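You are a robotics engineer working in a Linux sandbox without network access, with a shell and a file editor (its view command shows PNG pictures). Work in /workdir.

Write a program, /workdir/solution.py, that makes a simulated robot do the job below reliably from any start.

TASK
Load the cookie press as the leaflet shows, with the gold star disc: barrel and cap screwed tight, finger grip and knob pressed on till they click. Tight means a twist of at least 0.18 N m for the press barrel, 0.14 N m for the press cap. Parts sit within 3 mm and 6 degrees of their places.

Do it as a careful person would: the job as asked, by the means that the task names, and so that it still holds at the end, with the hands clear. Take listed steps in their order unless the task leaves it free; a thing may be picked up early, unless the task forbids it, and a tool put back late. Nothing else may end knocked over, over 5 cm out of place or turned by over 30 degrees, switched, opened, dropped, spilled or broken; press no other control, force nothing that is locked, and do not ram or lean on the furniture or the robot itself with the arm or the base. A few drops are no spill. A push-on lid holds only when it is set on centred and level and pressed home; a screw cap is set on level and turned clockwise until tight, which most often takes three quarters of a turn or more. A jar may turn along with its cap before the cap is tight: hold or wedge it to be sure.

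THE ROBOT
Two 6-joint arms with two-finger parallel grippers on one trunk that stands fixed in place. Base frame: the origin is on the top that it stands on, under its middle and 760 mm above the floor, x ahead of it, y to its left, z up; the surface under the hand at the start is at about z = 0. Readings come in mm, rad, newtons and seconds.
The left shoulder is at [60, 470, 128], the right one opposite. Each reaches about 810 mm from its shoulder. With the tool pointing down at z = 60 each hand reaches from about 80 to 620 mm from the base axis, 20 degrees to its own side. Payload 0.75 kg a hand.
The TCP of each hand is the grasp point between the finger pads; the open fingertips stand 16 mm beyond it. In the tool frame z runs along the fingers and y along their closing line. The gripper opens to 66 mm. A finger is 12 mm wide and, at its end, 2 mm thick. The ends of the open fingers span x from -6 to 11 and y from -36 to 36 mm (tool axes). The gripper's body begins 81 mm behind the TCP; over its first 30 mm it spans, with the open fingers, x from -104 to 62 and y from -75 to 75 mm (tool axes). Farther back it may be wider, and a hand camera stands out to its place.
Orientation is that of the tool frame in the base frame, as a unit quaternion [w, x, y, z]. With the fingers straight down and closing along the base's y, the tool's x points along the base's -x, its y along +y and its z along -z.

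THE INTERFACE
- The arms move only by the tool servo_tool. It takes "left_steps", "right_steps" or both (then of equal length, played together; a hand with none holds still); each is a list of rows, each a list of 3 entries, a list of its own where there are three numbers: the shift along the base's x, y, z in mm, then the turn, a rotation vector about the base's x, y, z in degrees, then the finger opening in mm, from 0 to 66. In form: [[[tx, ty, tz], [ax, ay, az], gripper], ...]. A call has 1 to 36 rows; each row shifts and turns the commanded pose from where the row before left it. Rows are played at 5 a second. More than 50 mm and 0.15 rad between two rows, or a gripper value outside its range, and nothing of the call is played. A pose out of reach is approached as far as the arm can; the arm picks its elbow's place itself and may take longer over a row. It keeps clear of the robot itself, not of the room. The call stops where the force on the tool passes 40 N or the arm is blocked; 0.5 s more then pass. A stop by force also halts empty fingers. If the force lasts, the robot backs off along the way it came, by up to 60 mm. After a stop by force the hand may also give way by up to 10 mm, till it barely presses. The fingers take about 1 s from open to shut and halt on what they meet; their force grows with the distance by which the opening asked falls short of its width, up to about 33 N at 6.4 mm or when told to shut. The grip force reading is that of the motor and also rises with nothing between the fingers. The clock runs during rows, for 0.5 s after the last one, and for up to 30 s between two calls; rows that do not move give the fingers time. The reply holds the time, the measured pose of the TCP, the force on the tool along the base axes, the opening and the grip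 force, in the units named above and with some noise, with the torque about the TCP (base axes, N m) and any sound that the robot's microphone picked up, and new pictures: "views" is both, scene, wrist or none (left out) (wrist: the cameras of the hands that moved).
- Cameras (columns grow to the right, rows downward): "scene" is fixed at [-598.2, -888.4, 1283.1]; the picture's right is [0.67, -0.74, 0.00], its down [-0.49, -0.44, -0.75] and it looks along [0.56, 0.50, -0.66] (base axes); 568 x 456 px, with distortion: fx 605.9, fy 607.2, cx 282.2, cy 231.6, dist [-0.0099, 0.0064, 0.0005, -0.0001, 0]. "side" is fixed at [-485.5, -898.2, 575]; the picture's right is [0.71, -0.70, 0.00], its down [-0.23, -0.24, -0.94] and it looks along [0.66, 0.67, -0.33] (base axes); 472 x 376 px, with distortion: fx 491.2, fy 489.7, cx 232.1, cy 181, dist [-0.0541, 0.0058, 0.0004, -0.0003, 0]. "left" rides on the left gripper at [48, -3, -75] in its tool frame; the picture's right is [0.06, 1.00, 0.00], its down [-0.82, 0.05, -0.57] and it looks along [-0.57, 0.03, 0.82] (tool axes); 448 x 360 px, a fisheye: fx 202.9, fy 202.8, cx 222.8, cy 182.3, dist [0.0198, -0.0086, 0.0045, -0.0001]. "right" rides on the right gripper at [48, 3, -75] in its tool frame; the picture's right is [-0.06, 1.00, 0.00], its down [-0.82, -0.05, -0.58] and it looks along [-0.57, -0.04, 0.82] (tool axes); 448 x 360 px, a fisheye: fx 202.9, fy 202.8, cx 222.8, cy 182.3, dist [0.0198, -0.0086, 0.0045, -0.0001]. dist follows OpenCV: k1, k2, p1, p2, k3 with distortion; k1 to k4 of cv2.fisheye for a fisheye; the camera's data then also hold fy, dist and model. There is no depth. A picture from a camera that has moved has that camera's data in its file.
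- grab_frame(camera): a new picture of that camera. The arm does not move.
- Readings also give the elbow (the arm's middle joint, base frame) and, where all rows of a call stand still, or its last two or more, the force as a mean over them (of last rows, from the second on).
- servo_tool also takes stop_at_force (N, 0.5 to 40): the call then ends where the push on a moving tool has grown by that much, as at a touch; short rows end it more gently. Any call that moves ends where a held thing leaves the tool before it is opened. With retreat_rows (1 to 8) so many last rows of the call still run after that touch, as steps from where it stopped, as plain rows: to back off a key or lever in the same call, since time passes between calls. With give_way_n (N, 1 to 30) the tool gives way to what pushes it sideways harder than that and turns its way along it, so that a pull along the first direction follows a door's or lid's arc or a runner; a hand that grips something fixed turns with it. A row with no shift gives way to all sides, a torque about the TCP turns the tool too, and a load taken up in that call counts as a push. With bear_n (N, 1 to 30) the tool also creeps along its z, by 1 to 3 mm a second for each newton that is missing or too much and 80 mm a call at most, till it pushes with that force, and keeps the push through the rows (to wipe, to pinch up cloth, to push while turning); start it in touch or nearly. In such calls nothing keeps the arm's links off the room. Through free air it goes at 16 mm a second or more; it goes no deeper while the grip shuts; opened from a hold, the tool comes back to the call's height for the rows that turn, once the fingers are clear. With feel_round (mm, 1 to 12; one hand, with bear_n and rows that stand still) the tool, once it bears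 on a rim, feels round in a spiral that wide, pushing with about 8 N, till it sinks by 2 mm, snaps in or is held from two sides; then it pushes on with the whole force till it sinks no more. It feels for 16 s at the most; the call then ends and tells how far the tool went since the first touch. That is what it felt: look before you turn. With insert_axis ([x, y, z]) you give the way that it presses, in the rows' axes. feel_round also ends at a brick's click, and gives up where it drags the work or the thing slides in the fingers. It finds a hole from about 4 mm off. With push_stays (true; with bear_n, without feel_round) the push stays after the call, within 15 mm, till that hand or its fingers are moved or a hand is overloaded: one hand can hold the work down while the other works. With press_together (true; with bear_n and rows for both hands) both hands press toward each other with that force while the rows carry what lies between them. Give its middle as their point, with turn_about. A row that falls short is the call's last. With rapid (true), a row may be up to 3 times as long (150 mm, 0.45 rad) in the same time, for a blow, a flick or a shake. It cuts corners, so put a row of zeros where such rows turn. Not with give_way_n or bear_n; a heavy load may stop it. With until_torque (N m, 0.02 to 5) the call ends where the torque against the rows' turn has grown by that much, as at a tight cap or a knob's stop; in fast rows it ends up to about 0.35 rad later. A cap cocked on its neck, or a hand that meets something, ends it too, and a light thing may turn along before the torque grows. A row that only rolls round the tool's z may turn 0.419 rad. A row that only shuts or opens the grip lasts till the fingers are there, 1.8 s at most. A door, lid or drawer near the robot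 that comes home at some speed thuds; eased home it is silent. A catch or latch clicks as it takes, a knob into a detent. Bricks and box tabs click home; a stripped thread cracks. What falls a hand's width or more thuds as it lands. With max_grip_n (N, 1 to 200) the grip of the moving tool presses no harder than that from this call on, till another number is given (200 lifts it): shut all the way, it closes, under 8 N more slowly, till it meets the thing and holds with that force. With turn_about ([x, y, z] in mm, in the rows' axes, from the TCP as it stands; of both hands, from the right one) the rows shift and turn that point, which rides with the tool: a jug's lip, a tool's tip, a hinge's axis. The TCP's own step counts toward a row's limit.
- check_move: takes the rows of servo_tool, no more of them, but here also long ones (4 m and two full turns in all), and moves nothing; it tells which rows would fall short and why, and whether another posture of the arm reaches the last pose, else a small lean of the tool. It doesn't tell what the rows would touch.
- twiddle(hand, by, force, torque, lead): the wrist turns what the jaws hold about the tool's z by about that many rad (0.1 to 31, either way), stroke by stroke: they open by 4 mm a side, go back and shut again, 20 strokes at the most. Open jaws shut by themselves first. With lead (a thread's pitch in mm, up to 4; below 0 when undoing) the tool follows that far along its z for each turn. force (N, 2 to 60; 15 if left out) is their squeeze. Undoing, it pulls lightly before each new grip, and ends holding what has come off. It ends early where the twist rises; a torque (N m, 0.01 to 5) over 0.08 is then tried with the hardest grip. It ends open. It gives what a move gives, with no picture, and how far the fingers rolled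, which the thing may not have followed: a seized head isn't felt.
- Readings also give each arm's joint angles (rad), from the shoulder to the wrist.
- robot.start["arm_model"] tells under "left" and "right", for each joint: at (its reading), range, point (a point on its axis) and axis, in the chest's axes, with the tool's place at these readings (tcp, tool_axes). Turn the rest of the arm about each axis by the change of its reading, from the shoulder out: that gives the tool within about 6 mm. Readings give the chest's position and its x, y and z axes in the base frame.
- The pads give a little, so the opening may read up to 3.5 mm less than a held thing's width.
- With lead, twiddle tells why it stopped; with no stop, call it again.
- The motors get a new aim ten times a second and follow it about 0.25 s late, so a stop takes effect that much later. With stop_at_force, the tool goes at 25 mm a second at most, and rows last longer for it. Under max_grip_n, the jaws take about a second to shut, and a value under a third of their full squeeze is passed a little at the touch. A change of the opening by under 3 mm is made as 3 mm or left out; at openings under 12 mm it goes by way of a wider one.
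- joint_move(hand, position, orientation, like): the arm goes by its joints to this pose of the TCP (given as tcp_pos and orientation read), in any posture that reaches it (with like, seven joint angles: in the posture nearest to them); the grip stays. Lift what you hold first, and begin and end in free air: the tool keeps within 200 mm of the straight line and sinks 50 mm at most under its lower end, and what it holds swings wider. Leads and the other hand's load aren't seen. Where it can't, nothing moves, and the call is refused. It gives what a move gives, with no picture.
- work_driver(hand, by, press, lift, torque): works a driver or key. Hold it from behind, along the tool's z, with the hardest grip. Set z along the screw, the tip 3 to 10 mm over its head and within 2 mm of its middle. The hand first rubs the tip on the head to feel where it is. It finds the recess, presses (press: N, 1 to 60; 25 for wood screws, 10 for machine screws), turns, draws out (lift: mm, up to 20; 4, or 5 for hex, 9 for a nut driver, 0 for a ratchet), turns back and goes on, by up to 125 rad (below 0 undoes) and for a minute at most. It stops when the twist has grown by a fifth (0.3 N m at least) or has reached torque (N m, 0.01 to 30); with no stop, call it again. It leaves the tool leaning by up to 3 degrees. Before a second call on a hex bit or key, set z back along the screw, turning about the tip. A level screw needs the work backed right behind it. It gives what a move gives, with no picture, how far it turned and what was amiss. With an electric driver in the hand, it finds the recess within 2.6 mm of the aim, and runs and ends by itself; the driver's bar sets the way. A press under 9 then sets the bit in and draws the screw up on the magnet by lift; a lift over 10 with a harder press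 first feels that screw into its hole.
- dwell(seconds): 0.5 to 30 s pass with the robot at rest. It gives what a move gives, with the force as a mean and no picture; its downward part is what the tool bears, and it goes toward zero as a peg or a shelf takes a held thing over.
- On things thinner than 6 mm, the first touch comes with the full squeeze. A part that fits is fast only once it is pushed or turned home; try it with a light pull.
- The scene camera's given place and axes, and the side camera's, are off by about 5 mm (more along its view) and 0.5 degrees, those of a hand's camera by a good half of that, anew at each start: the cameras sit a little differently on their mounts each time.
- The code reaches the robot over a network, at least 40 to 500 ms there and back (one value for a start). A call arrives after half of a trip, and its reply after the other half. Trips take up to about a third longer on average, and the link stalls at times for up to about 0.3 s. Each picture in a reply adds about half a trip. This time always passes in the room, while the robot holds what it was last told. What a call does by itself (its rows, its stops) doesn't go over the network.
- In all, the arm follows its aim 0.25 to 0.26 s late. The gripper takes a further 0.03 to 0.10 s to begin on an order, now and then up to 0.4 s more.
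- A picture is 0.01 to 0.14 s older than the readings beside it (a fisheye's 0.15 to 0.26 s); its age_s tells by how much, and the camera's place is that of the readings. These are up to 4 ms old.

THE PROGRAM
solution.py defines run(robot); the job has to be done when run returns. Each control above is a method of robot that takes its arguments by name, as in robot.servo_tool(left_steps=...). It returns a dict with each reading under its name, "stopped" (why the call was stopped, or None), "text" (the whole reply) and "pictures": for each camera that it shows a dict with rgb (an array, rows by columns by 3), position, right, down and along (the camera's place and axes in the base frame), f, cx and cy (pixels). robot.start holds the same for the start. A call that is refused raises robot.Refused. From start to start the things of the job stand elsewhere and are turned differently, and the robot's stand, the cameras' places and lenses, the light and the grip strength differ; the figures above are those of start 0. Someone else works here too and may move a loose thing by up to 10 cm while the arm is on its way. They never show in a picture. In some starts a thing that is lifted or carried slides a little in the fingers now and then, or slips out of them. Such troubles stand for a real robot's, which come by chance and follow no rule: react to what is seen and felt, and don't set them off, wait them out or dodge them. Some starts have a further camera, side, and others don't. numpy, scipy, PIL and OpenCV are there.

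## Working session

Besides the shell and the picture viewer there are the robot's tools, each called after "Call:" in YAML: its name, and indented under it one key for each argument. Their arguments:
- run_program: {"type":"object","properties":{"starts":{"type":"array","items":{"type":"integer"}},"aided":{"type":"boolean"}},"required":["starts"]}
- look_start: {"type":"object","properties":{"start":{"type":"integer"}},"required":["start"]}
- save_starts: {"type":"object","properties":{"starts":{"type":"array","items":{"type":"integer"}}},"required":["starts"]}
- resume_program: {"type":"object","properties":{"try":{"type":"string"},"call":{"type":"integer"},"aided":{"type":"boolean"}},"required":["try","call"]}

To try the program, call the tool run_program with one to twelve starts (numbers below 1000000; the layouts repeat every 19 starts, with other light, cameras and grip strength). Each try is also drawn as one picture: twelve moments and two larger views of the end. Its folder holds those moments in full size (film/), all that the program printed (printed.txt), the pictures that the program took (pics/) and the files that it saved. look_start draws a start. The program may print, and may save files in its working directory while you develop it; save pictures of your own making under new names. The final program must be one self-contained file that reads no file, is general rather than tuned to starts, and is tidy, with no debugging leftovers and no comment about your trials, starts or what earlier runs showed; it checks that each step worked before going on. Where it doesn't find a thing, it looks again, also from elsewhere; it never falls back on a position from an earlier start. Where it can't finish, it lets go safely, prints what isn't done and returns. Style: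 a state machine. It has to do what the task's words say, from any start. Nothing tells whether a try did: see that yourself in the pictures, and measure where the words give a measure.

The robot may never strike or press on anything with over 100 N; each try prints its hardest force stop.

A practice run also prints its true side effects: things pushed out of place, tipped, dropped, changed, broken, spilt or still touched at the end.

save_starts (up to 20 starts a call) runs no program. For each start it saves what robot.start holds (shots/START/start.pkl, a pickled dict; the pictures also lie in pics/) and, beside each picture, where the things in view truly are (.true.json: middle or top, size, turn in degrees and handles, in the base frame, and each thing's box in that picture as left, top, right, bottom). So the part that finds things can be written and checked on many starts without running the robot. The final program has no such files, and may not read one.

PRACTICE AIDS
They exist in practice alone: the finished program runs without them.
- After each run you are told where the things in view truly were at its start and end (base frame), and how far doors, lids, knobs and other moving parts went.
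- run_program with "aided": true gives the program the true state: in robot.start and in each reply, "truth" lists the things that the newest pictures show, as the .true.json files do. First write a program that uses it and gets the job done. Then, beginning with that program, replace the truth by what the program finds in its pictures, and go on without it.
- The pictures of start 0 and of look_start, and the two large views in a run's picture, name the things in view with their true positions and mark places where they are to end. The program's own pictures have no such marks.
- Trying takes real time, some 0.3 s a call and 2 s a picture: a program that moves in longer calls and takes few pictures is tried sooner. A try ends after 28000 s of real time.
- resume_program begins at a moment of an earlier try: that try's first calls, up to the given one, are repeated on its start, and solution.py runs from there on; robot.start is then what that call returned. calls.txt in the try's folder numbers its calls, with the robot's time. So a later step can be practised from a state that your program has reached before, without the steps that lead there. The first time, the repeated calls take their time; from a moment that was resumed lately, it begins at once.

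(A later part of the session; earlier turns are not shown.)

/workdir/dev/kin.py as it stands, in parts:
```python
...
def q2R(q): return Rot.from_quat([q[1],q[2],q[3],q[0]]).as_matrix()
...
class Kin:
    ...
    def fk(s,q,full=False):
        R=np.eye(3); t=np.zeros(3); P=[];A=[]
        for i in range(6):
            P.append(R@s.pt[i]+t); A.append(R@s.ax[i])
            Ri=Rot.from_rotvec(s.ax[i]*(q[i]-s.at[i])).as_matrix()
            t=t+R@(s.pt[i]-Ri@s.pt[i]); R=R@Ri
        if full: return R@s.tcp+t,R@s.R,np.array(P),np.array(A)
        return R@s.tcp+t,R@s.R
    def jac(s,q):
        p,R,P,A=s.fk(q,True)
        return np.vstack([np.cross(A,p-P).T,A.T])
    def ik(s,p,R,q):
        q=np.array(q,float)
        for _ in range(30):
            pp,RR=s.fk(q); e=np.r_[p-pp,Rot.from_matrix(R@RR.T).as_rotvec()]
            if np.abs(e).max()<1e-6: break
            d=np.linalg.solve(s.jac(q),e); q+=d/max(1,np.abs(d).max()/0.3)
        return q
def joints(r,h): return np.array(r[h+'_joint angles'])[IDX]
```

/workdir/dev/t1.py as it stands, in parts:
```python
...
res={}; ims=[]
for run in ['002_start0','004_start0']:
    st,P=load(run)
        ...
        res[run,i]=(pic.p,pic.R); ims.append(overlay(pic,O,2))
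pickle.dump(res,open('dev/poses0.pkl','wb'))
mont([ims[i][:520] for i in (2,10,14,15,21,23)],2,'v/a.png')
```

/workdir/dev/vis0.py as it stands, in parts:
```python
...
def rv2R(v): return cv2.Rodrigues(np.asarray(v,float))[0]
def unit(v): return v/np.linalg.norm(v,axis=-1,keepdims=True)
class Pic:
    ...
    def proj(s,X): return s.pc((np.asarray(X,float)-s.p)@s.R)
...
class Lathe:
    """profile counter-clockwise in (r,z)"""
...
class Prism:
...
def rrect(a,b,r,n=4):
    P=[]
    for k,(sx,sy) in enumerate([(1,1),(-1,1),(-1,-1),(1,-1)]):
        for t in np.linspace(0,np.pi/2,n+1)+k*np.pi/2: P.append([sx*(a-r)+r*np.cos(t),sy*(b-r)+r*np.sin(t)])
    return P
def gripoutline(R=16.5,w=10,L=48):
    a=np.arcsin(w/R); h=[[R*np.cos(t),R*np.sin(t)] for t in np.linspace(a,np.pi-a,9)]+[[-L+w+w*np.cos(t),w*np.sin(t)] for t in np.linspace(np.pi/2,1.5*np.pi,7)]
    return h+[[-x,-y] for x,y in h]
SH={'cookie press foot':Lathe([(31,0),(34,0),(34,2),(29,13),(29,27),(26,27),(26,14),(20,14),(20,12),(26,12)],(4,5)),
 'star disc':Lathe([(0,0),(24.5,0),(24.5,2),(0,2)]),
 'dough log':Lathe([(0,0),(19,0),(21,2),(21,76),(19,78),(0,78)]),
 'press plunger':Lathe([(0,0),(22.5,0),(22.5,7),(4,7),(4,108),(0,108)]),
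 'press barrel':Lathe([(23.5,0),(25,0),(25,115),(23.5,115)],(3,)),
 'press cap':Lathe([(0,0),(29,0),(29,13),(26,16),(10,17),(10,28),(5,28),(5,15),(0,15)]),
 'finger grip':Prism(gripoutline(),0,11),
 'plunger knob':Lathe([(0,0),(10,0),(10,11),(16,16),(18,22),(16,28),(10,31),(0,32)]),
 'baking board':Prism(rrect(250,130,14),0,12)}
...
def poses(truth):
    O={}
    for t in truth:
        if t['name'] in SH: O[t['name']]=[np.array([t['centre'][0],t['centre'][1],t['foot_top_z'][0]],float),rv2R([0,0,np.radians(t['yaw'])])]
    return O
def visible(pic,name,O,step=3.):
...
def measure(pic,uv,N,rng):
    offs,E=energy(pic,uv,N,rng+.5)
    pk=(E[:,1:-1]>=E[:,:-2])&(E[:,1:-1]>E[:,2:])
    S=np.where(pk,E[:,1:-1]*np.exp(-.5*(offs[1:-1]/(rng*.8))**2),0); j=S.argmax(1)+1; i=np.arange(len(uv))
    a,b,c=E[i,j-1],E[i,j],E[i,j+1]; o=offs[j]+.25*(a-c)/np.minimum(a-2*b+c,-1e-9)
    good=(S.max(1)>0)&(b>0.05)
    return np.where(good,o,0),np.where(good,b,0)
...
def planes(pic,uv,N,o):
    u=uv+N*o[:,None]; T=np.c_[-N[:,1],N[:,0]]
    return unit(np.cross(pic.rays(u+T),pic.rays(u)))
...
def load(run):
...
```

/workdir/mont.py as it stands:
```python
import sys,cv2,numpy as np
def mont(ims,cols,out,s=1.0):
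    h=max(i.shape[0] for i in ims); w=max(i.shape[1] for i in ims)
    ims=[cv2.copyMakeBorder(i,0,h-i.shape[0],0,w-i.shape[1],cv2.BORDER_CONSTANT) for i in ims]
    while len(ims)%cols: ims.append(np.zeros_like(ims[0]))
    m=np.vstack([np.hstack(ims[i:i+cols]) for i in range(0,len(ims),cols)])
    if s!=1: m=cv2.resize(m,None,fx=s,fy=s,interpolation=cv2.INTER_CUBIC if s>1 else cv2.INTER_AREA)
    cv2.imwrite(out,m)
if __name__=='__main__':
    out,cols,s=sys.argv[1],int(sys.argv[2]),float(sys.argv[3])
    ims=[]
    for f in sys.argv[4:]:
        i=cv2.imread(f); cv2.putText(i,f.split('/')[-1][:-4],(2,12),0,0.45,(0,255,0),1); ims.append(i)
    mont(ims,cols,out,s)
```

View /workdir/v/a.png

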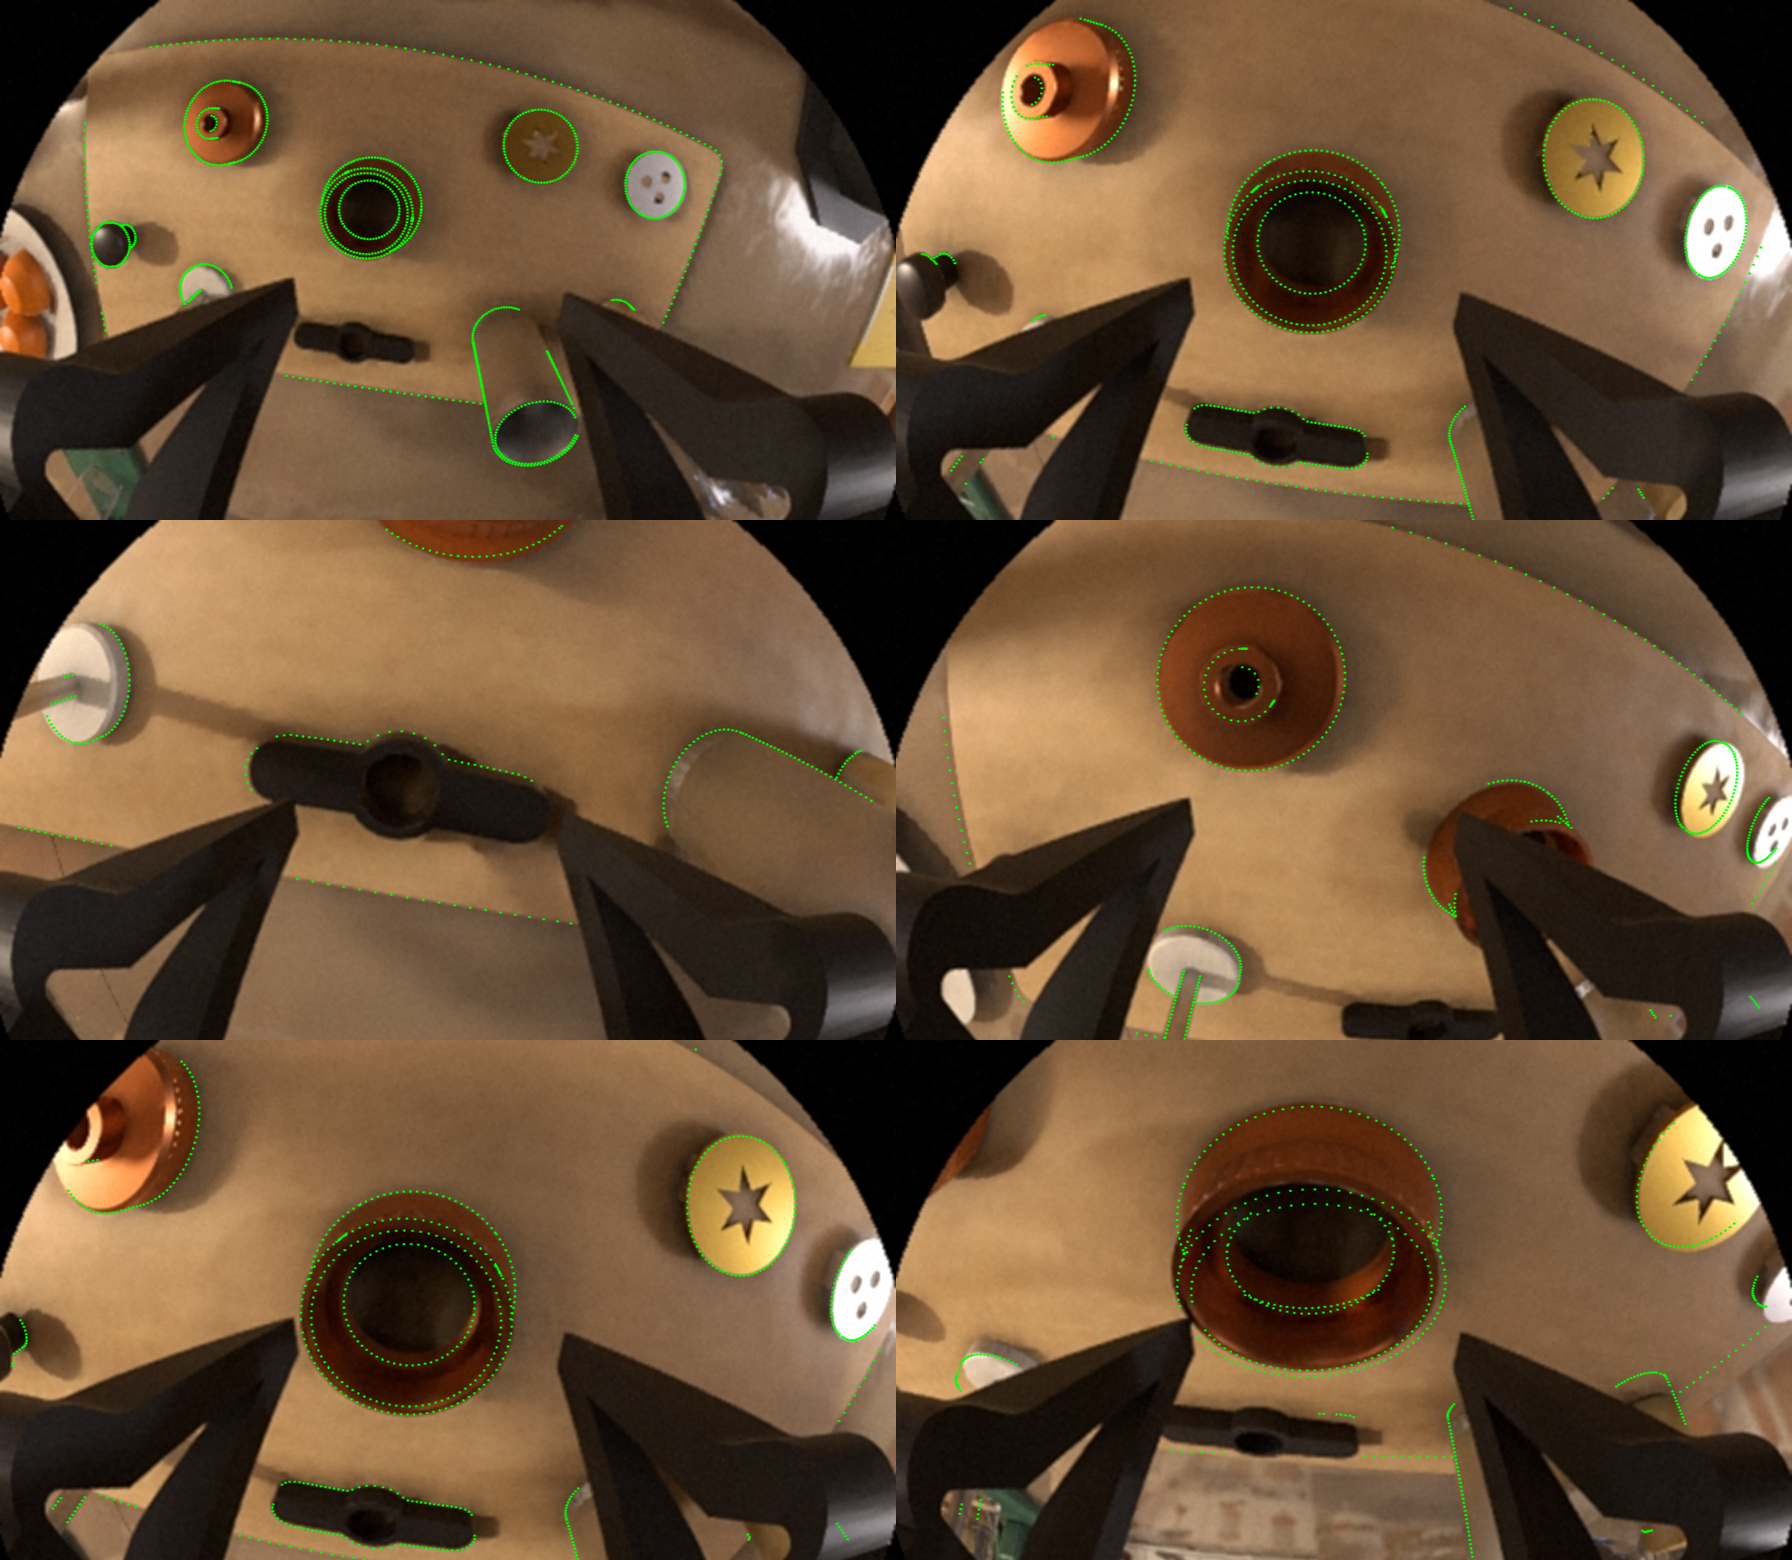

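```bash
cd /workdir; cat > dev/t2.py <<'E'
import sys; sys.path.insert(0,'dev'); sys.path.insert(0,'.')
from vis0 import *; from mont import mont
res=pickle.load(open('dev/poses0.pkl','rb')); st,P=load('004_start0')
def sect(i,name,z0,z1,s=6,w=40):
    pic=P[i]; pic.p,pic.R=res['004_start0',i]; p=poses(pic.truth)[name][0]; d=pic.p-p; e=unit(np.array([-d[1],d[0],0]))
    r,z=np.meshgrid(np.arange(-w,w,1/s),np.arange(z1,z0,-1/s)); uv=pic.proj(p+r[...,None]*e+z[...,None]*[0,0,1]).astype('f4')
    im=cv2.remap(pic.rgb[...,::-1],uv[...,0],uv[...,1],cv2.INTER_CUBIC); im=(255*(im/255.)**.7).astype('u1')
    pr=SH[name].prof
    for sg in(1,-1): cv2.polylines(im,[np.c_[(sg*pr[:,0]+w)*s,(z1-pr[:,1])*s].round().astype('i4')],True,(0,255,0),1)
    cv2.putText(im,'%d el %.0f'%(i,np.degrees(np.arctan2(d[2]-SH[name].h/2,np.hypot(d[0],d[1])))),(3,14),0,.5,(255,255,0),1)
    return im
ims=[sect(11,'cookie press foot',-12,42),sect(23,'cookie press foot',-12,42),sect(22,'cookie press foot',-12,42),sect(23,'press cap',-12,42),sect(25,'plunger knob',-12,42),sect(26,'plunger knob',-12,42),sect(11,'star disc',-22,32),sect(25,'press plunger',-12,42),sect(29,'press plunger',75,129),sect(10,'press barrel',-12,42),sect(23,'press barrel',75,129),sect(10,'dough log',40,94)]
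mont(ims,4,'v/a.png')
E
python3 dev/t2.py
```

```text
(no output)
```

View /workdir/v/a.png

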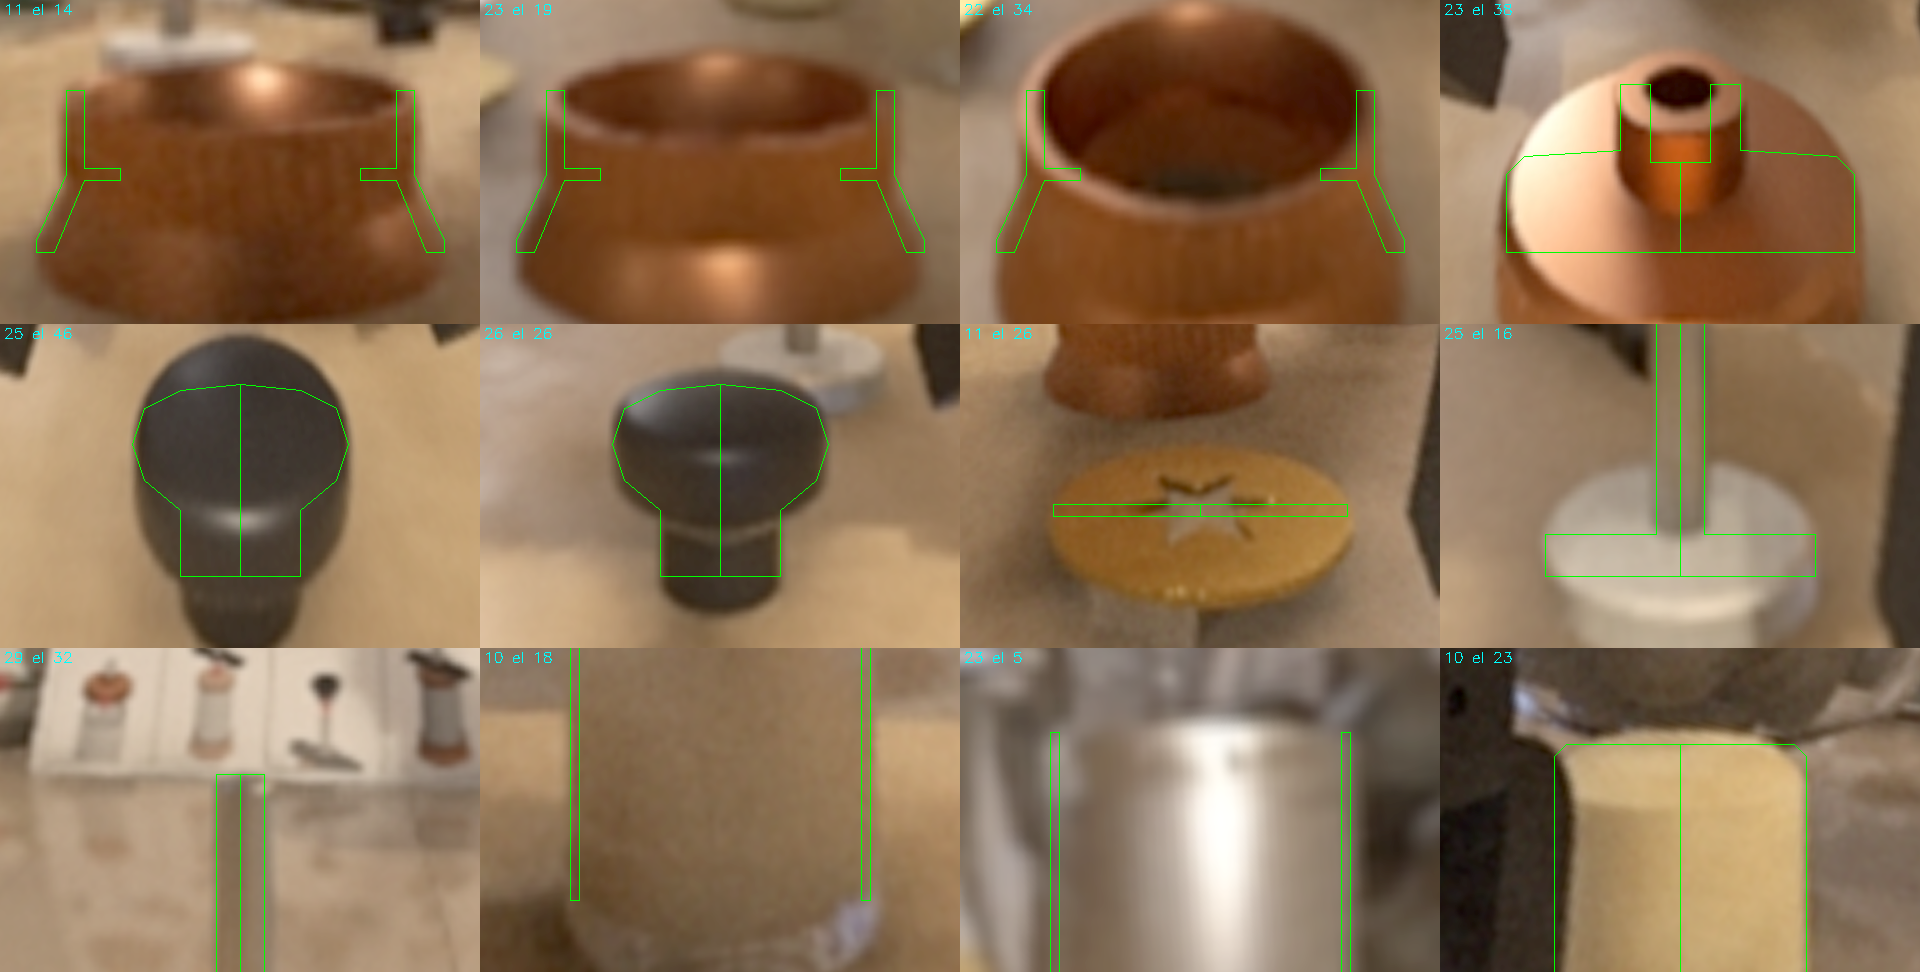

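```bash
cd /workdir; cat > dev/t3.py <<'E'
import sys; sys.path.insert(0,'dev'); sys.path.insert(0,'.')
from vis0 import *; from mont import mont
np.set_printoptions(suppress=True,linewidth=200)
res=pickle.load(open('dev/poses0.pkl','rb')); PP=[]
SH['cookie press foot']=Lathe([(31,0),(34,0),(29,12),(29,27),(26,27),(26,14),(21,14),(21,12),(26,12)],(3,4))
SH['press plunger']=Lathe([(0,0),(21,0),(22.5,2),(22.5,6),(4,7),(4,108),(0,108)])
SH['plunger knob']=Lathe([(0,0),(9.5,0),(9.5,11),(16,16),(18,20),(18,25),(16,29),(10,31.3),(0,32)])
SH['press cap']=Lathe([(0,0),(29,0),(29,13),(27,15),(10,16),(10,27),(9,28),(5.5,28),(5.5,15),(0,15)],(7,))
SH['finger grip']=Prism(gripoutline(16.5,9,48),0,11)
for run in ['002_start0','004_start0']:
    st,P=load(run)
    for i,pic in enumerate(P):
        if run[2]=='4' and i in(7,9): continue
        pic.p,pic.R=res[run,i]; pic.key=(run,i); pic.O=poses(pic.truth); pic.moved=(run[2]=='4' and i>7); PP.append(pic)
names=list(SH); idx={}; n=6*len(PP); prior=[1e-3]*3+[1.]*3; prior=prior*len(PP)
for nm in names+['foot2']: idx[nm]=n; n+=3; prior+=[1/.4**2]*2+[1/.005**2]
for nm in names:
    k=2*len(SH[nm].prof) if isinstance(SH[nm],Lathe) else 4
    idx[nm,'s']=n; n+=k; prior+=[1/1.**2]*k
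prior=np.array(prior); tot=np.zeros(n); base={nm:(SH[nm].prof.copy() if isinstance(SH[nm],Lathe) else None) for nm in names}
for nm in names:
    if base[nm] is not None:
        for j,(r,z) in enumerate(base[nm]):
            if z==0: prior[idx[nm,'s']+2*j+1]=1e4
            if r==0: prior[idx[nm,'s']+2*j]=1e4
for it,rng in enumerate([4,3,3,2,2,2,1.5,1.5]):
    H=np.diag(prior); g=prior*tot*(np.arange(n)>=6*len(PP)); stat={}
    for ip,pic in enumerate(PP):
        O={}
        for nm,(p,R) in pic.O.items():
            k=idx['foot2' if pic.moved and nm=='cookie press foot' else nm]; O[nm]=[p+[tot[k],tot[k+1],0],rv2R([0,0,tot[k+2]])@R]
        pic.Oc=O; pic.H=np.zeros((6,6))
        for nm in O:
            C,X,uv,N=visible(pic,nm,O)
            if len(X)<5: continue
            o,e=measure(pic,uv,N,rng); m=planes(pic,uv,N,o); Xc=(X-pic.p)@pic.R; d=np.linalg.norm(Xc,axis=1)/203
            A=np.zeros((len(X),n)); A[:,6*ip:6*ip+6]=np.c_[-m,np.cross(m,Xc)]; mw=m@pic.R.T
            k=idx['foot2' if pic.moved and nm=='cookie press foot' else nm]; A[:,k:k+2]=mw[:,:2]; A[:,k+2]=np.cross(X-O[nm][0],mw)[:,2]
            ml=mw@O[nm][1]; k=idx[nm,'s']; ar=np.arange(len(X))
            if base[nm] is not None:
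                er=unit(C[:,:2]); mr=(ml[:,:2]*er).sum(1); v=C[:,9].astype(int); t=C[:,10]; v2=(v+1)%len(base[nm])
                A[ar,k+2*v]+=mr*(1-t); A[ar,k+2*v+1]+=ml[:,2]*(1-t); A[ar,k+2*v2]+=mr*t; A[ar,k+2*v2+1]+=ml[:,2]*t
            elif nm=='baking board':
                A[:,k]=ml[:,0]*np.sign(C[:,0]); A[:,k+1]=ml[:,1]*np.sign(C[:,1]); A[:,k+2]=ml[:,2]
            else:
                ring=np.hypot(C[:,0],C[:,1])<17.5
                A[:,k]=ring*(ml[:,:2]*unit(C[:,:2])).sum(1); A[:,k+1]=~ring*ml[:,1]*C[:,1]/9; A[:,k+2]=(np.abs(C[:,0])>38)*ml[:,0]*np.sign(C[:,0]); A[:,k+3]=ml[:,2]*(C[:,2]>1)
            A/=d[:,None]; b=(m*Xc).sum(1)/d; w=np.tanh(e/.2)/(1+(b/(rng*.3))**2)/.8**2
            H+=A.T@(A*w[:,None]); g+=A.T@(b*w); a=A[:,6*ip:6*ip+6]; pic.H+=a.T@(a*w[:,None])
            stat.setdefault(nm,[]).append(np.c_[o,w,C[:,9]])
    x=-np.linalg.solve(H,g); tot+=x
    for ip,pic in enumerate(PP): pic.p=pic.p+pic.R@x[6*ip:6*ip+3]; pic.R=pic.R@rv2R(x[6*ip+3:6*ip+6])
    for nm in names:
        k=idx[nm,'s']
        if base[nm] is not None: SH[nm]=Lathe(base[nm]+tot[k:k+2*len(base[nm])].reshape(-1,2),SH[nm].crease)
        elif nm=='baking board': SH[nm]=Prism(rrect(250+tot[k],130+tot[k+1],14),0,12+tot[k+2])
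        else: SH[nm]=Prism(gripoutline(16.5+tot[k],9+tot[k+1],48+tot[k+2]),0,11+tot[k+3])
for nm in names:
    k=idx[nm,'s']; s=np.vstack(stat[nm])
    print(nm,tot[idx[nm]:idx[nm]+3].round(2),SH[nm].prof.round(1).tolist() if base[nm] is not None else tot[k:k+4].round(2),'rms',np.sqrt((s[:,0]**2*s[:,1]).sum()/s[:,1].sum()).round(2))
pickle.dump([(p.key,p.h,p.p,p.R,p.p0,p.R0,p.H,{k:v for k,v in p.read.items() if k!='pictures'}) for p in PP],open('dev/poses1.pkl','wb'))
for p in PP[16:22]: print(p.key,(p.p-p.p0).round(1),Rot.from_matrix(p.R@p.R0.T).as_rotvec(degrees=True).round(2))
E
time python3 dev/t3.py
cat > dev/t4.py <<'E'
import sys; sys.path.insert(0,'dev')
from kin import *; from scipy.optimize import least_squares
np.set_printoptions(suppress=True,linewidth=200)
D=pickle.load(open('dev/poses1.pkl','rb')); st=pickle.load(open('shots/0/start.pkl','rb'))
def gravity(K,q):
    p,R,P,A=K.fk(q,True)
    pts=[((P[1]+P[2])/2,0.8,1),((P[2]+P[4])/2,0.75,2),(p-R[:,2]*130-R[:,0]*10,0.8,5)]
    t=np.zeros(6)
    for c,m,l in pts:
        for j in range(l+1): t[j]+=A[j]@np.cross((c-P[j])/1000,[0,0,-9.81*m])
    return t
for h in('left','right'):
    K=Kin(st,h); S=[d for d in D if d[1]==h]; Q=[]
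    for key,_,p,R,p0,R0,H,rd in S:
        pt,Rt=np.array(rd[h+'_tcp_pos']),q2R(rd[h+'_orientation']); q=K.ik(pt,Rt,joints(rd,h)); Q.append((q,Rt.T@(p0-pt),Rt.T@R0,gravity(K,q)))
    mp=np.mean([q[1] for q in Q],0); mR=Q[0][2]; print(h,mp,np.std([q[1] for q in Q],0))
    def pred(x,i):
        q,_,_,g=Q[i]; pt,Rt=K.fk(q+x[:6]+x[12:18]*g); return pt+Rt@(mp+x[6:9]),Rt@Rot.from_rotvec(x[9:12]).as_matrix()@mR
    def err(x,i):
        p,R=pred(x,i); return np.r_[S[i][3].T@(p-S[i][2]),Rot.from_matrix(S[i][3].T@R).as_rotvec()]
    W=[np.linalg.cholesky(np.linalg.inv(np.linalg.inv(s[6])+np.diag([.5**2]*3+[.002**2]*3))).T for s in S]
    for sag in (1e-6,.01):
        sig=np.r_[[.04]*6,3,3,5,.006,.006,.006,[sag]*6]
        r=least_squares(lambda x:np.r_[np.concatenate([W[i]@err(x,i) for i in range(len(S))]),x/sig],np.zeros(18),x_scale=sig,loss='soft_l1')
        x=r.x; E=np.array([err(x,i) for i in range(len(S))]); print('cost',r.cost,'off',np.degrees(x[:6]).round(2),x[6:9].round(1),np.degrees(x[9:12]).round(2),(x[12:]*1000).round(1),'rms',E[:,:3].std(0).round(2),np.degrees(E[:,3:].std(0)).round(2))
    for i in range(len(S)):
        q=Q[i][0]; p,R=pred(x,i); J=K.jac(q); pt=K.fk(q)[0]; dr=Rot.from_matrix(S[i][3]@R.T).as_rotvec(); dp=S[i][2]-p+np.cross(dr,pt-p)
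        print(S[i][0],q.round(2),'dtcp',dp.round(1),np.degrees(dr).round(2),'dq',np.degrees(np.linalg.solve(J,np.r_[dp,dr])).round(2))
E
python3 dev/t4.py
```

```text
cookie press foot [0.67 0.36 0.  ] [[31.6, 0.0], [33.6, -0.0], [30.0, 11.9], [26.9, 27.7], [26.6, 27.0], [26.0, 14.0], [21.2, 13.6], [21.5, 11.5], [26.0, 12.0]] rms 0.38
star disc [ 0.04 -0.37 -0.  ] [[0.0, 0.0], [24.3, 0.0], [24.2, 2.4], [0.0, 2.0]] rms 0.28
dough log [-0.46  0.05  0.  ] [[0.0, 0.0], [17.9, -0.0], [20.9, 4.1], [21.0, 73.8], [17.7, 77.7], [0.0, 78.0]] rms 0.28
press plunger [-0.22  0.22  0.  ] [[0.0, 0.0], [21.2, 0.0], [21.9, 2.9], [22.2, 8.8], [4.7, 7.1], [4.8, 106.9], [0.0, 108.0]] rms 0.29
press barrel [-0.52  0.12 -0.  ] [[22.8, -0.0], [25.5, 0.0], [24.9, 114.3], [24.0, 115.3]] rms 0.4
press cap [ 0.1  -0.22  0.  ] [[0.0, 0.0], [29.0, -0.0], [29.2, 12.5], [27.0, 15.5], [10.6, 16.0], [11.1, 26.9], [9.9, 28.3], [4.8, 27.0], [5.5, 15.0], [0.0, 15.0]] rms 0.31
finger grip [-0.4  -0.13 -0.  ] [-0.64  0.49 -0.13 -1.28] rms 0.26
plunger knob [-0.1   0.18 -0.  ] [[0.0, 0.0], [9.4, 0.0], [9.9, 11.6], [16.5, 16.9], [17.1, 20.0], [17.5, 26.1], [15.9, 28.7], [9.9, 31.1], [0.0, 32.0]] rms 0.3
baking board [ 0.43 -0.15 -0.01] [-0.25 -0.53 -0.57  0.  ] rms 0.19
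clover disc [ 0.44 -0.28 -0.  ] [[0.0, 0.0], [24.4, 0.0], [25.0, 2.2], [0.0, 2.0]] rms 0.23
('004_start0', 0) [ 3.7  8.4 -0.5] [0.45 2.37 0.93]
('004_start0', 1) [ 4.4  8.9 -0.9] [0.34 2.48 1.3 ]
('004_start0', 2) [ 4.3  9.2 -1. ] [0.31 2.42 1.29]
('004_start0', 3) [ 4.1  8.6 -0.7] [0.37 2.39 1.31]
('004_start0', 4) [ 3.9  8.8 -0.7] [0.35 2.41 1.3 ]
('004_start0', 5) [ 5.6  8.  -0.1] [0.46 2.35 1.82]
left [ 46.39826763  -2.48298295 -76.12130664] [0.12968363 0.14947283 0.16526973]
cost 86.93680775409665 off [-1.36 -0.18  0.04  2.05  1.19 -0.13] [-0.4  4.5  3.5] [-0.22  0.2  -0.02] [ 0. -0.  0.  0. -0.  0.] rms [1.   0.88 0.59] [0.16 0.15 0.13]
cost 84.48125498540475 off [-1.37  0.04 -0.16  2.04  1.16 -0.14] [-0.4  4.6  3.1] [-0.2   0.19 -0.02] [ 0.  -0.5  1.2  1.6 -7.1  0.3] rms [1.02 0.93 0.47] [0.15 0.14 0.12]
('002_start0', 0) [ 1.11  0.02  1.29 -0.01  1.83  1.11] dtcp [1.1 0.8 0.1] [ 0.05 -0.1  -0.  ] dq [-0.15 -0.05  0.03 -0.12  0.02 -0.19]
('002_start0', 1) [ 1.21  0.37  0.89 -0.01  1.89  1.21] dtcp [0.2 0.7 0.1] [ 0.01 -0.02  0.08] dq [-0.05 -0.14  0.2  -0.02 -0.05  0.02]
('002_start0', 2) [ 1.26  0.32  1.19 -0.01  1.66  1.25] dtcp [1.  0.9 0.1] [-0.02  0.24  0.03] dq [-0.26 -0.07  0.1   0.23  0.02 -0.22]
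('002_start0', 3) [ 1.16 -0.01  1.62 -0.01  1.55  1.16] dtcp [ 1.1  0.8 -0.3] [-0.15  0.09 -0.05] dq [-0.29 -0.12  0.2   0.13 -0.19 -0.34]
('002_start0', 4) [ 1.04  0.03  1.56 -0.    1.55  0.25] dtcp [0.2 0.3 0.2] [ 0.01 -0.21  0.01] dq [ 0.05 -0.09  0.07 -0.19 -0.07  0.06]
('002_start0', 5) [ 1.09  0.19  1.43  0.01  1.54 -0.48] dtcp [0.4 0.4 0.2] [-0.04 -0.    0.12] dq [-0.08 -0.07  0.06  0.01 -0.02  0.04]
('002_start0', 6) [ 1.2   0.31  1.25  0.01  1.59 -1.15] dtcp [1.1 0.5 0.4] [-0.07  0.3  -0.05] dq [-0.29  0.02 -0.1   0.3   0.13 -0.33]
('002_start0', 7) [1.2  0.09 1.61 0.01 1.1  0.14] dtcp [-0.1  1.2 -0.4] [-0.25  0.17  0.04] dq [-0.17 -0.31  0.52  0.32 -0.38 -0.19]
('002_start0', 8) [ 1.21  0.32  1.23 -0.02  1.61  1.99] dtcp [-0.1  0.2  0. ] [ 0.01 -0.02 -0.12] dq [ 0.02 -0.05  0.07 -0.02 -0.02 -0.1 ]
('002_start0', 9) [ 1.17  0.17  1.47 -0.01  1.52  1.17] dtcp [ 0.8  0.5 -0.2] [-0.16  0.14 -0.05] dq [-0.22 -0.08  0.15  0.19 -0.15 -0.28]
('002_start0', 10) [ 1.26  0.46  1.37 -0.01  1.31  1.26] dtcp [-0.3 -0.3  0.1] [ 0.03  0.06 -0.03] dq [ 0.02  0.07 -0.12  0.05  0.11 -0.03]
('002_start0', 11) [ 1.3   0.12  1.95 -0.01  1.07  1.3 ] dtcp [0.8 0.3 0.5] [-0.1   0.22  0.02] dq [-0.27 -0.08 -0.01  0.27  0.05 -0.38]
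('002_start0', 12) [ 0.86  0.    1.89 -0.01  1.25  0.86] dtcp [ 1.6 -1.4  0.1] [0.16 0.39 0.05] dq [-0.16  0.6  -0.74  0.21  0.52 -0.18]
('002_start0', 13) [ 0.96  0.23  1.45 -0.01  1.46  0.96] dtcp [ 0.3 -0.9 -0.2] [ 0.06  0.08 -0.01] dq [ 0.02  0.24 -0.31  0.04  0.16  0.01]
('002_start0', 14) [ 1.07  0.7   1.07 -0.01  1.39  1.07] dtcp [-0.9 -2.1 -0.6] [-0.05  0.12 -0.11] dq [ 0.15  0.37 -0.56  0.13  0.19  0.01]
('002_start0', 15) [ 1.36  0.8   0.83 -0.01  1.54  1.36] dtcp [-1.2 -0.1  0.3] [ 0.03  0.02 -0.06] dq [ 0.12 -0.03 -0.02  0.02  0.07  0.05]
('004_start0', 0) [ 1.13  0.06  1.38 -0.01  1.7   1.13] dtcp [0.7 0.  0.3] [ 0.17 -0.06 -0.07] dq [-0.03  0.15 -0.24 -0.12  0.22 -0.12]
('004_start0', 1) [ 1.17  0.14  1.48 -0.01  1.52  1.16] dtcp [ 0.6  0.5 -0.1] [-0.05  0.07 -0.04] dq [-0.14 -0.06  0.09  0.08 -0.05 -0.19]
('004_start0', 2) [ 1.17  0.14  1.48 -0.01  1.52  1.16] dtcp [ 0.4  0.7 -0.1] [-0.06  0.05  0.02] dq [-0.13 -0.12  0.18  0.07 -0.1  -0.11]
('004_start0', 3) [ 1.17  0.14  1.48 -0.01  1.53  1.16] dtcp [ 0.4  0.3 -0.3] [-0.08 -0.05  0.03] dq [-0.06 -0.09  0.18 -0.02 -0.18 -0.02]
('004_start0', 4) [ 1.17  0.14  1.48 -0.01  1.52  1.16] dtcp [ 0.2  0.6 -0.1] [ 0.02 -0.   -0.02] dq [-0.06 -0.08  0.12 -0.01 -0.02 -0.08]
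('004_start0', 5) [ 1.25  0.49  1.42 -0.01  1.23  1.25] dtcp [-0.7 -0.2 -0.2] [-0.11  0.06 -0.13] dq [ 0.05 -0.06  0.13  0.09 -0.16 -0.11]
('004_start0', 6) [ 1.19  0.52  1.38 -0.01  1.24  1.2 ] dtcp [-0.8 -1.  -0.2] [ 0.07 -0.02  0.02] dq [ 0.15  0.17 -0.24 -0.04  0.13  0.18]
('004_start0', 8) [1.25 0.49 1.44 0.   1.21 0.02] dtcp [-1.6  0.6 -0.4] [-0.19 -0.05  0.22] dq [ 0.15 -0.29  0.58  0.02 -0.48  0.36]
('004_start0', 10) [ 1.29  0.16  1.99 -0.02  1.    1.29] dtcp [0.5 0.1 0.6] [-0.09  0.31  0.06] dq [-0.27 -0.05 -0.05  0.39  0.1  -0.42]
('004_start0', 11) [ 1.34 -0.21  2.6  -0.47  0.16  0.56] dtcp [ 0.3  0.3 -0. ] [-0.18  0.47 -0.03] dq [-0.53 -0.07  0.08  3.82 -0.41 -3.94]
('004_start0', 12) [ 0.96  0.24  1.49 -0.02  1.41  0.96] dtcp [ 0.4 -1.4  0.1] [ 0.12  0.21 -0.02] dq [ 0.02  0.41 -0.61  0.11  0.41 -0.03]
('004_start0', 13) [ 0.89  0.33  1.38 -0.01  1.44  0.89] dtcp [-0.5 -1.7 -0.1] [ 0.06 -0.2  -0.08] dq [ 0.27  0.14 -0.19 -0.19 -0.03  0.22]
('004_start0', 14) [ 0.95  0.27  1.48  0.01  1.41 -0.27] dtcp [-0.2  0.2  0.2] [-0.01 -0.06 -0.01] dq [ 0.02 -0.09  0.1  -0.04 -0.05  0.02]
('004_start0', 15) [ 0.86  0.    1.89 -0.01  1.24  0.85] dtcp [ 1.6 -1.1 -0.1] [ 0.14  0.38 -0.09] dq [-0.21  0.56 -0.67  0.21  0.46 -0.36]
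('004_start0', 16) [ 0.85  0.    1.9   0.01  1.24 -0.38] dtcp [ 0.7 -0.2 -0.3] [0.1  0.06 0.06] dq [-0.05  0.19 -0.17 -0.03  0.09  0.02]
('004_start0', 17) [ 1.07  0.7   1.09 -0.01  1.36  1.06] dtcp [-0.9 -2.9 -0.6] [0.32 0.08 0.04] dq [ 0.27  0.78 -1.31 -0.08  0.85  0.32]
('004_start0', 18) [ 1.02  0.76  0.98 -0.01  1.41  1.02] dtcp [-1.3 -1.8 -1.2] [-0.53 -0.05 -0.16] dq [ 0.13 -0.17  0.54  0.23 -0.85 -0.06]
right [ 47.37305656   2.34952146 -75.77694961] [0.2138944  0.20506923 0.12173181]
cost 42.861840858471 off [ 0.82  0.93 -0.84 -4.4   1.58 -1.14] [ 3.3  0.6 -2.1] [-0.1  -0.1  -0.03] [ 0. -0. -0.  0. -0. -0.] rms [1.13 1.12 0.9 ] [0.09 0.14 0.13]
cost 37.757411123694766 off [ 0.82  1.34 -0.43 -4.35  1.63 -1.19] [ 3.3  0.6 -2. ] [-0.06 -0.15 -0.03] [-0.  -1.2 -2.7  0.8 -5.1 -0. ] rms [1.12 0.84 0.76] [0.1  0.16 0.14]
('004_start0', 19) [1.09 0.19 1.25 0.01 1.7  1.09] dtcp [-0.   1.3  0.1] [-0.1   0.07 -0.01] dq [ 0.08  0.35 -0.49  0.01  0.27  0.09]
('004_start0', 20) [1.13 0.31 1.22 0.02 1.61 0.09] dtcp [-0.   1.4  0.7] [-0.24 -0.06 -0.03] dq [ 0.15  0.43 -0.78 -0.16  0.54  0.19]
('004_start0', 21) [ 1.35  0.21  1.83 -0.01  1.09  1.35] dtcp [ 1.  -0.8  0.8] [-0.22  0.05 -0.09] dq [-0.17 -0.03 -0.13  0.01  0.38 -0.09]
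('004_start0', 22) [1.34 0.22 1.82 0.02 1.1  0.1 ] dtcp [ 0.9 -1.2  1.1] [-0.07 -0.14  0.15] dq [-0.1  -0.24  0.11 -0.17  0.16 -0.17]
('004_start0', 23) [ 1.37 -0.05  2.34 -0.26  0.27  0.38] dtcp [ 0.6 -2.   0. ] [0.14 0.32 0.14] dq [-0.47 -0.35  0.43  2.1  -0.33 -2.33]
('004_start0', 24) [ 1.03 -0.    2.1   0.    1.03  1.03] dtcp [0.5 0.7 0.6] [ 0.02 -0.01 -0.07] dq [-0.01  0.07 -0.22 -0.    0.14  0.06]
('004_start0', 25) [ 0.94 -0.23  2.46  0.38  0.44 -0.59] dtcp [ 0.2  0.4 -0.4] [0.15 0.05 0.16] dq [-0.14  0.15  0.02  0.74 -0.13 -0.92]
('004_start0', 26) [ 0.75 -0.44  2.76  1.29  0.37 -1.62] dtcp [ 0.5  0.4 -1.1] [ 0.08 -0.03  0.02] dq [-0.07  0.42  0.06  1.42 -0.07 -1.56]
('004_start0', 27) [1.02 0.19 1.57 0.   1.37 1.01] dtcp [-0.1  1.6  0.3] [-0.19  0.15 -0.15] dq [ 0.12  0.39 -0.61  0.02  0.46  0.28]
('004_start0', 28) [ 0.94 -0.06  2.01  0.24  0.73 -0.42] dtcp [-1.1  0.8 -0.8] [ 0.09 -0.04  0.03] dq [ 0.22  0.02  0.17 -0.03 -0.32  0.15]
('004_start0', 29) [ 1.45  0.07  1.98 -0.69  1.11  1.76] dtcp [ 0.6 -0.2  0. ] [0.29 0.15 0.1 ] dq [-0.2  -0.21  0.21  0.08 -0.44 -0.11]
real	0m18.156s
user	0m33.727s
sys	0m0.447s
```

```bash
cd /workdir; cat > dev/t4.py <<'E'
import sys; sys.path.insert(0,'dev')
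from kin import *; from scipy.optimize import least_squares
import copy
np.set_printoptions(suppress=True,linewidth=200)
D=pickle.load(open('dev/poses1.pkl','rb')); st=pickle.load(open('shots/0/start.pkl','rb'))
def gravity(K,q):
    p,R,P,A=K.fk(q,True)
    pts=[((P[1]+P[2])/2,0.8,1),((P[2]+P[4])/2,0.75,2),(p-R[:,2]*130-R[:,0]*10,0.8,5)]
    t=np.zeros(6)
    for c,m,l in pts:
        for j in range(l+1): t[j]+=A[j]@np.cross((c-P[j])/1000,[0,0,-9.81*m])
    return t
for h in('left','right'):
    K=Kin(st,h); S=[d for d in D if d[1]==h]; Q=[]
    for key,_,p,R,p0,R0,H,rd in S:
        pt,Rt=np.array(rd[h+'_tcp_pos']),q2R(rd[h+'_orientation']); q=K.ik(pt,Rt,joints(rd,h)); Q.append((q,Rt.T@(p0-pt),Rt.T@R0,gravity(K,q)))
    mp=np.mean([q[1] for q in Q],0); mR=Q[0][2]
    def pred(x,i):
        q,_,_,g=Q[i]; pt,Rt,P,A=K.fk(q+x[:6]+x[12:18]*g+x[26:32]*(q-Q[0][0]),True); pt=pt+x[24]*(P[2]-P[1])/306+x[25]*(P[4]-P[2])/300
        B=Rot.from_rotvec(x[21:24]).as_matrix(); pt=B@(pt-P[0])+P[0]+x[18:21]; Rt=B@Rt
        return pt+Rt@(mp+x[6:9]),Rt@Rot.from_rotvec(x[9:12]).as_matrix()@mR
    def err(x,i):
        p,R=pred(x,i); return np.r_[S[i][3].T@(p-S[i][2]),Rot.from_matrix(S[i][3].T@R).as_rotvec()]
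    W=[np.linalg.cholesky(np.linalg.inv(np.linalg.inv(s[6])+np.diag([.3**2]*3+[.001**2]*3))).T for s in S]
    for nm,sag,bp,br,ln,gn in [('none',0,0,0,0,0),('sag',1,0,0,0,0),('basepos',0,1,0,0,0),('basetilt',0,0,1,0,0),('len',0,0,0,1,0),('gain',0,0,0,0,1),('sag+basepos',1,1,0,0,0),('all',1,1,1,1,1)]:
        sig=np.r_[[.04]*6,3,3,5,.006,.006,.006,[sag*.01]*6,[bp*4]*3,[br*.01]*3,[ln*3]*2,[gn*.01]*6]; k=sig>0
        def full(y): x=np.zeros(32); x[k]=y*sig[k]; return x
        r=least_squares(lambda y:np.r_[np.concatenate([W[i]@err(full(y),i) for i in range(len(S))]),y],np.zeros(k.sum()),loss='soft_l1')
        x=full(r.x); E=np.array([err(x,i) for i in range(len(S))]); print(h,nm,'cost %.0f'%r.cost,np.degrees(x[:6]).round(1),x[6:9].round(1),'sag',(x[12:18]*1000).round(1),'bp',x[18:21].round(1),np.degrees(x[21:24]).round(2),x[24:26].round(1),x[26:].round(3),'rms',E[:,:3].std(0).round(2),np.degrees(E[:,3:].std(0)).round(2))
E
python3 dev/t4.py
```

```text
left none cost 149 [-1.3 -0.2  0.   2.   1.2 -0.1] [-0.4  4.5  3.6] sag [0. 0. 0. 0. 0. 0.] bp [0. 0. 0.] [0. 0. 0.] [0. 0.] [0. 0. 0. 0. 0. 0.] rms [1.   0.89 0.58] [0.16 0.15 0.13]
left sag cost 145 [-1.3  0.  -0.1  2.   1.2 -0.1] [-0.4  4.5  3.2] sag [ 0.  -0.5  0.8  2.6 -7.9  0.7] bp [0. 0. 0.] [0. 0. 0.] [0. 0.] [0. 0. 0. 0. 0. 0.] rms [1.01 0.94 0.47] [0.16 0.14 0.12]
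left basepos cost 91 [-0.7 -0.4  0.1  2.1  1.3  0.5] [0.  3.9 4.3] sag [0. 0. 0. 0. 0. 0.] bp [ 5.4  1.6 -0.3] [0. 0. 0.] [0. 0.] [0. 0. 0. 0. 0. 0.] rms [0.66 0.6  0.34] [0.16 0.14 0.09]
left basetilt cost 115 [-1.1 -0.6  0.   1.8  1.2  0.1] [-0.2  4.5  3.8] sag [0. 0. 0. 0. 0. 0.] bp [0. 0. 0.] [0.22 0.52 0.06] [0. 0.] [0. 0. 0. 0. 0. 0.] rms [0.83 0.77 0.4 ] [0.14 0.15 0.09]
left len cost 146 [-1.3 -0.2  0.   2.   1.2 -0.1] [-0.4  4.5  2.9] sag [0. 0. 0. 0. 0. 0.] bp [0. 0. 0.] [0. 0. 0.] [-0.8  0.4] [0. 0. 0. 0. 0. 0.] rms [1.04 0.88 0.51] [0.16 0.15 0.13]
left gain cost 142 [-1.3 -0.1  0.   2.   1.2 -0.1] [-0.4  4.6  3.2] sag [0. 0. 0. 0. 0. 0.] bp [0. 0. 0.] [0. 0. 0.] [0. 0.] [-0.002 -0.002  0.001 -0.     0.003 -0.001] rms [0.98 0.95 0.5 ] [0.16 0.14 0.11]
left sag+basepos cost 87 [-0.7 -0.5 -0.1  2.1  1.2  0.5] [0.1 4.  3.6] sag [  0.    0.1   1.9 -11.4  -5.7   0.6] bp [ 5.6  1.4 -1. ] [0. 0. 0.] [0. 0.] [0. 0. 0. 0. 0. 0.] rms [0.63 0.57 0.31] [0.16 0.14 0.09]
left all cost 65 [-0.6  0.1 -0.5  1.9  1.3  0.5] [0.  4.  4.1] sag [-0.  -1.4  2.2  2.8 -0.9  0.1] bp [ 4.4  1.7 -0.6] [0.03 0.29 0.04] [ 0.5 -0.8] [-0.003  0.006  0.002 -0.002  0.002 -0.001] rms [0.57 0.51 0.3 ] [0.13 0.14 0.07]
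right none cost 74 [ 0.8  0.9 -0.8 -4.4  1.5 -1.2] [ 3.2  0.8 -2.2] sag [0. 0. 0. 0. 0. 0.] bp [0. 0. 0.] [0. 0. 0.] [0. 0.] [0. 0. 0. 0. 0. 0.] rms [1.13 1.08 0.94] [0.09 0.15 0.13]
right sag cost 64 [ 0.8  1.3 -0.4 -4.4  1.6 -1.2] [ 3.5  0.7 -2. ] sag [ 0.  -1.2 -3.  -0.8 -6.2 -0.1] bp [0. 0. 0.] [0. 0. 0.] [0. 0.] [0. 0. 0. 0. 0. 0.] rms [1.1  0.83 0.77] [0.1  0.16 0.14]
right basepos cost 24 [ 1.5 -0.   0.2 -4.4  1.4 -0.5] [ 3.3  0.8 -2.8] sag [0. 0. 0. 0. 0. 0.] bp [ 6.7  2.9 -1.5] [0. 0. 0.] [0. 0.] [0. 0. 0. 0. 0. 0.] rms [0.2  0.28 0.27] [0.07 0.11 0.09]
right basetilt cost 72 [ 0.8  0.5 -0.8 -4.4  1.6 -1.1] [ 3.2  0.6 -2.2] sag [0. 0. 0. 0. 0. 0.] bp [0. 0. 0.] [-0.36  0.24  0.05] [0. 0.] [0. 0. 0. 0. 0. 0.] rms [1.1  1.02 0.88] [0.09 0.13 0.13]
right len cost 58 [ 0.9  0.5 -0.4 -4.4  1.6 -1.1] [ 2.9  0.  -1.8] sag [0. 0. 0. 0. 0. 0.] bp [0. 0. 0.] [0. 0. 0.] [0.5 2.8] [0. 0. 0. 0. 0. 0.] rms [1.05 0.64 0.84] [0.09 0.13 0.11]
right gain cost 57 [ 0.9  1.2 -1.1 -4.3  1.6 -1. ] [ 3.3  0.  -3.4] sag [0. 0. 0. 0. 0. 0.] bp [0. 0. 0.] [0. 0. 0.] [0. 0.] [-0.01  -0.008  0.003  0.005  0.004  0.003] rms [0.75 0.66 0.85] [0.13 0.16 0.14]
right sag+basepos cost 19 [ 1.6 -0.2  0.5 -4.4  1.4 -0.5] [ 3.4  0.9 -2.3] sag [-0.   0.4 -1.2 11.2 -2.1 -0. ] bp [ 7.   3.2 -0.7] [0. 0. 0.] [0. 0.] [0. 0. 0. 0. 0. 0.] rms [0.18 0.3  0.26] [0.07 0.09 0.07]
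right all cost 14 [ 1.4 -0.3  0.8 -4.3  1.4 -0.5] [ 3.3  0.9 -3.6] sag [ 0.   0.5 -2.   5.8 -5.8  0. ] bp [6.8 4.5 0.8] [-0.05  0.03  0.07] [-2.4 -0. ] [ 0.003 -0.001 -0.     0.001 -0.001  0.002] rms [0.22 0.25 0.16] [0.04 0.07 0.05]
```

```bash
cd /workdir; python3 -c "
import cv2,numpy as np
from mont import mont
ims=[]
for f in ['016_left','011_left','013_left','085_right']:
    im=cv2.imread(f'runs/004_start0/pics/{f}.png')[120:360,0:448]; im=(255*(im/255.)**.55).astype('u1')
    im=cv2.resize(im,None,fx=2.2,fy=2.2,interpolation=cv2.INTER_CUBIC); ims.append(im)
mont(ims,2,'v/a.png')
import pickle
L=pickle.load(open('runs/003_start0/log.pkl','rb'))
print(np.array([r['left_joint angles'] for n,k,r in L[8:30]])[:,[0,1,3]].T)
L=pickle.load(open('runs/004_start0/log.pkl','rb'))
print([(r['left_gripper_width'],r['left_gripper_force']) for n,k,r in L[5:16] if 'left_gripper_width' in r]); print(L[5][2].keys())
"
```

```text
[[1.192 1.203 1.203 1.208 1.213 1.222 1.229 1.234 1.234 1.234 1.234 1.23
  1.227 1.222 1.213 1.208 1.199 1.196 1.187 1.18  1.176 1.171]
 [0.211 0.223 0.229 0.234 0.239 0.246 0.25  0.257 0.257 0.257 0.257 0.258
  0.258 0.258 0.257 0.253 0.248 0.244 0.237 0.23  0.223 0.216]
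 [1.398 1.398 1.398 1.405 1.41  1.417 1.422 1.428 1.429 1.429 1.429 1.429
  1.429 1.422 1.421 1.414 1.408 1.396 1.391 1.388 1.381 1.375]]
[(40.0, 0.0), (19.8, 0.1), (0.0, 25.5), (65.9, 0.1), (65.9, 0.2), (65.9, 0.0)]
dict_keys(['stopped', 'text', 'taken', 'truth', 'pictures'])
```

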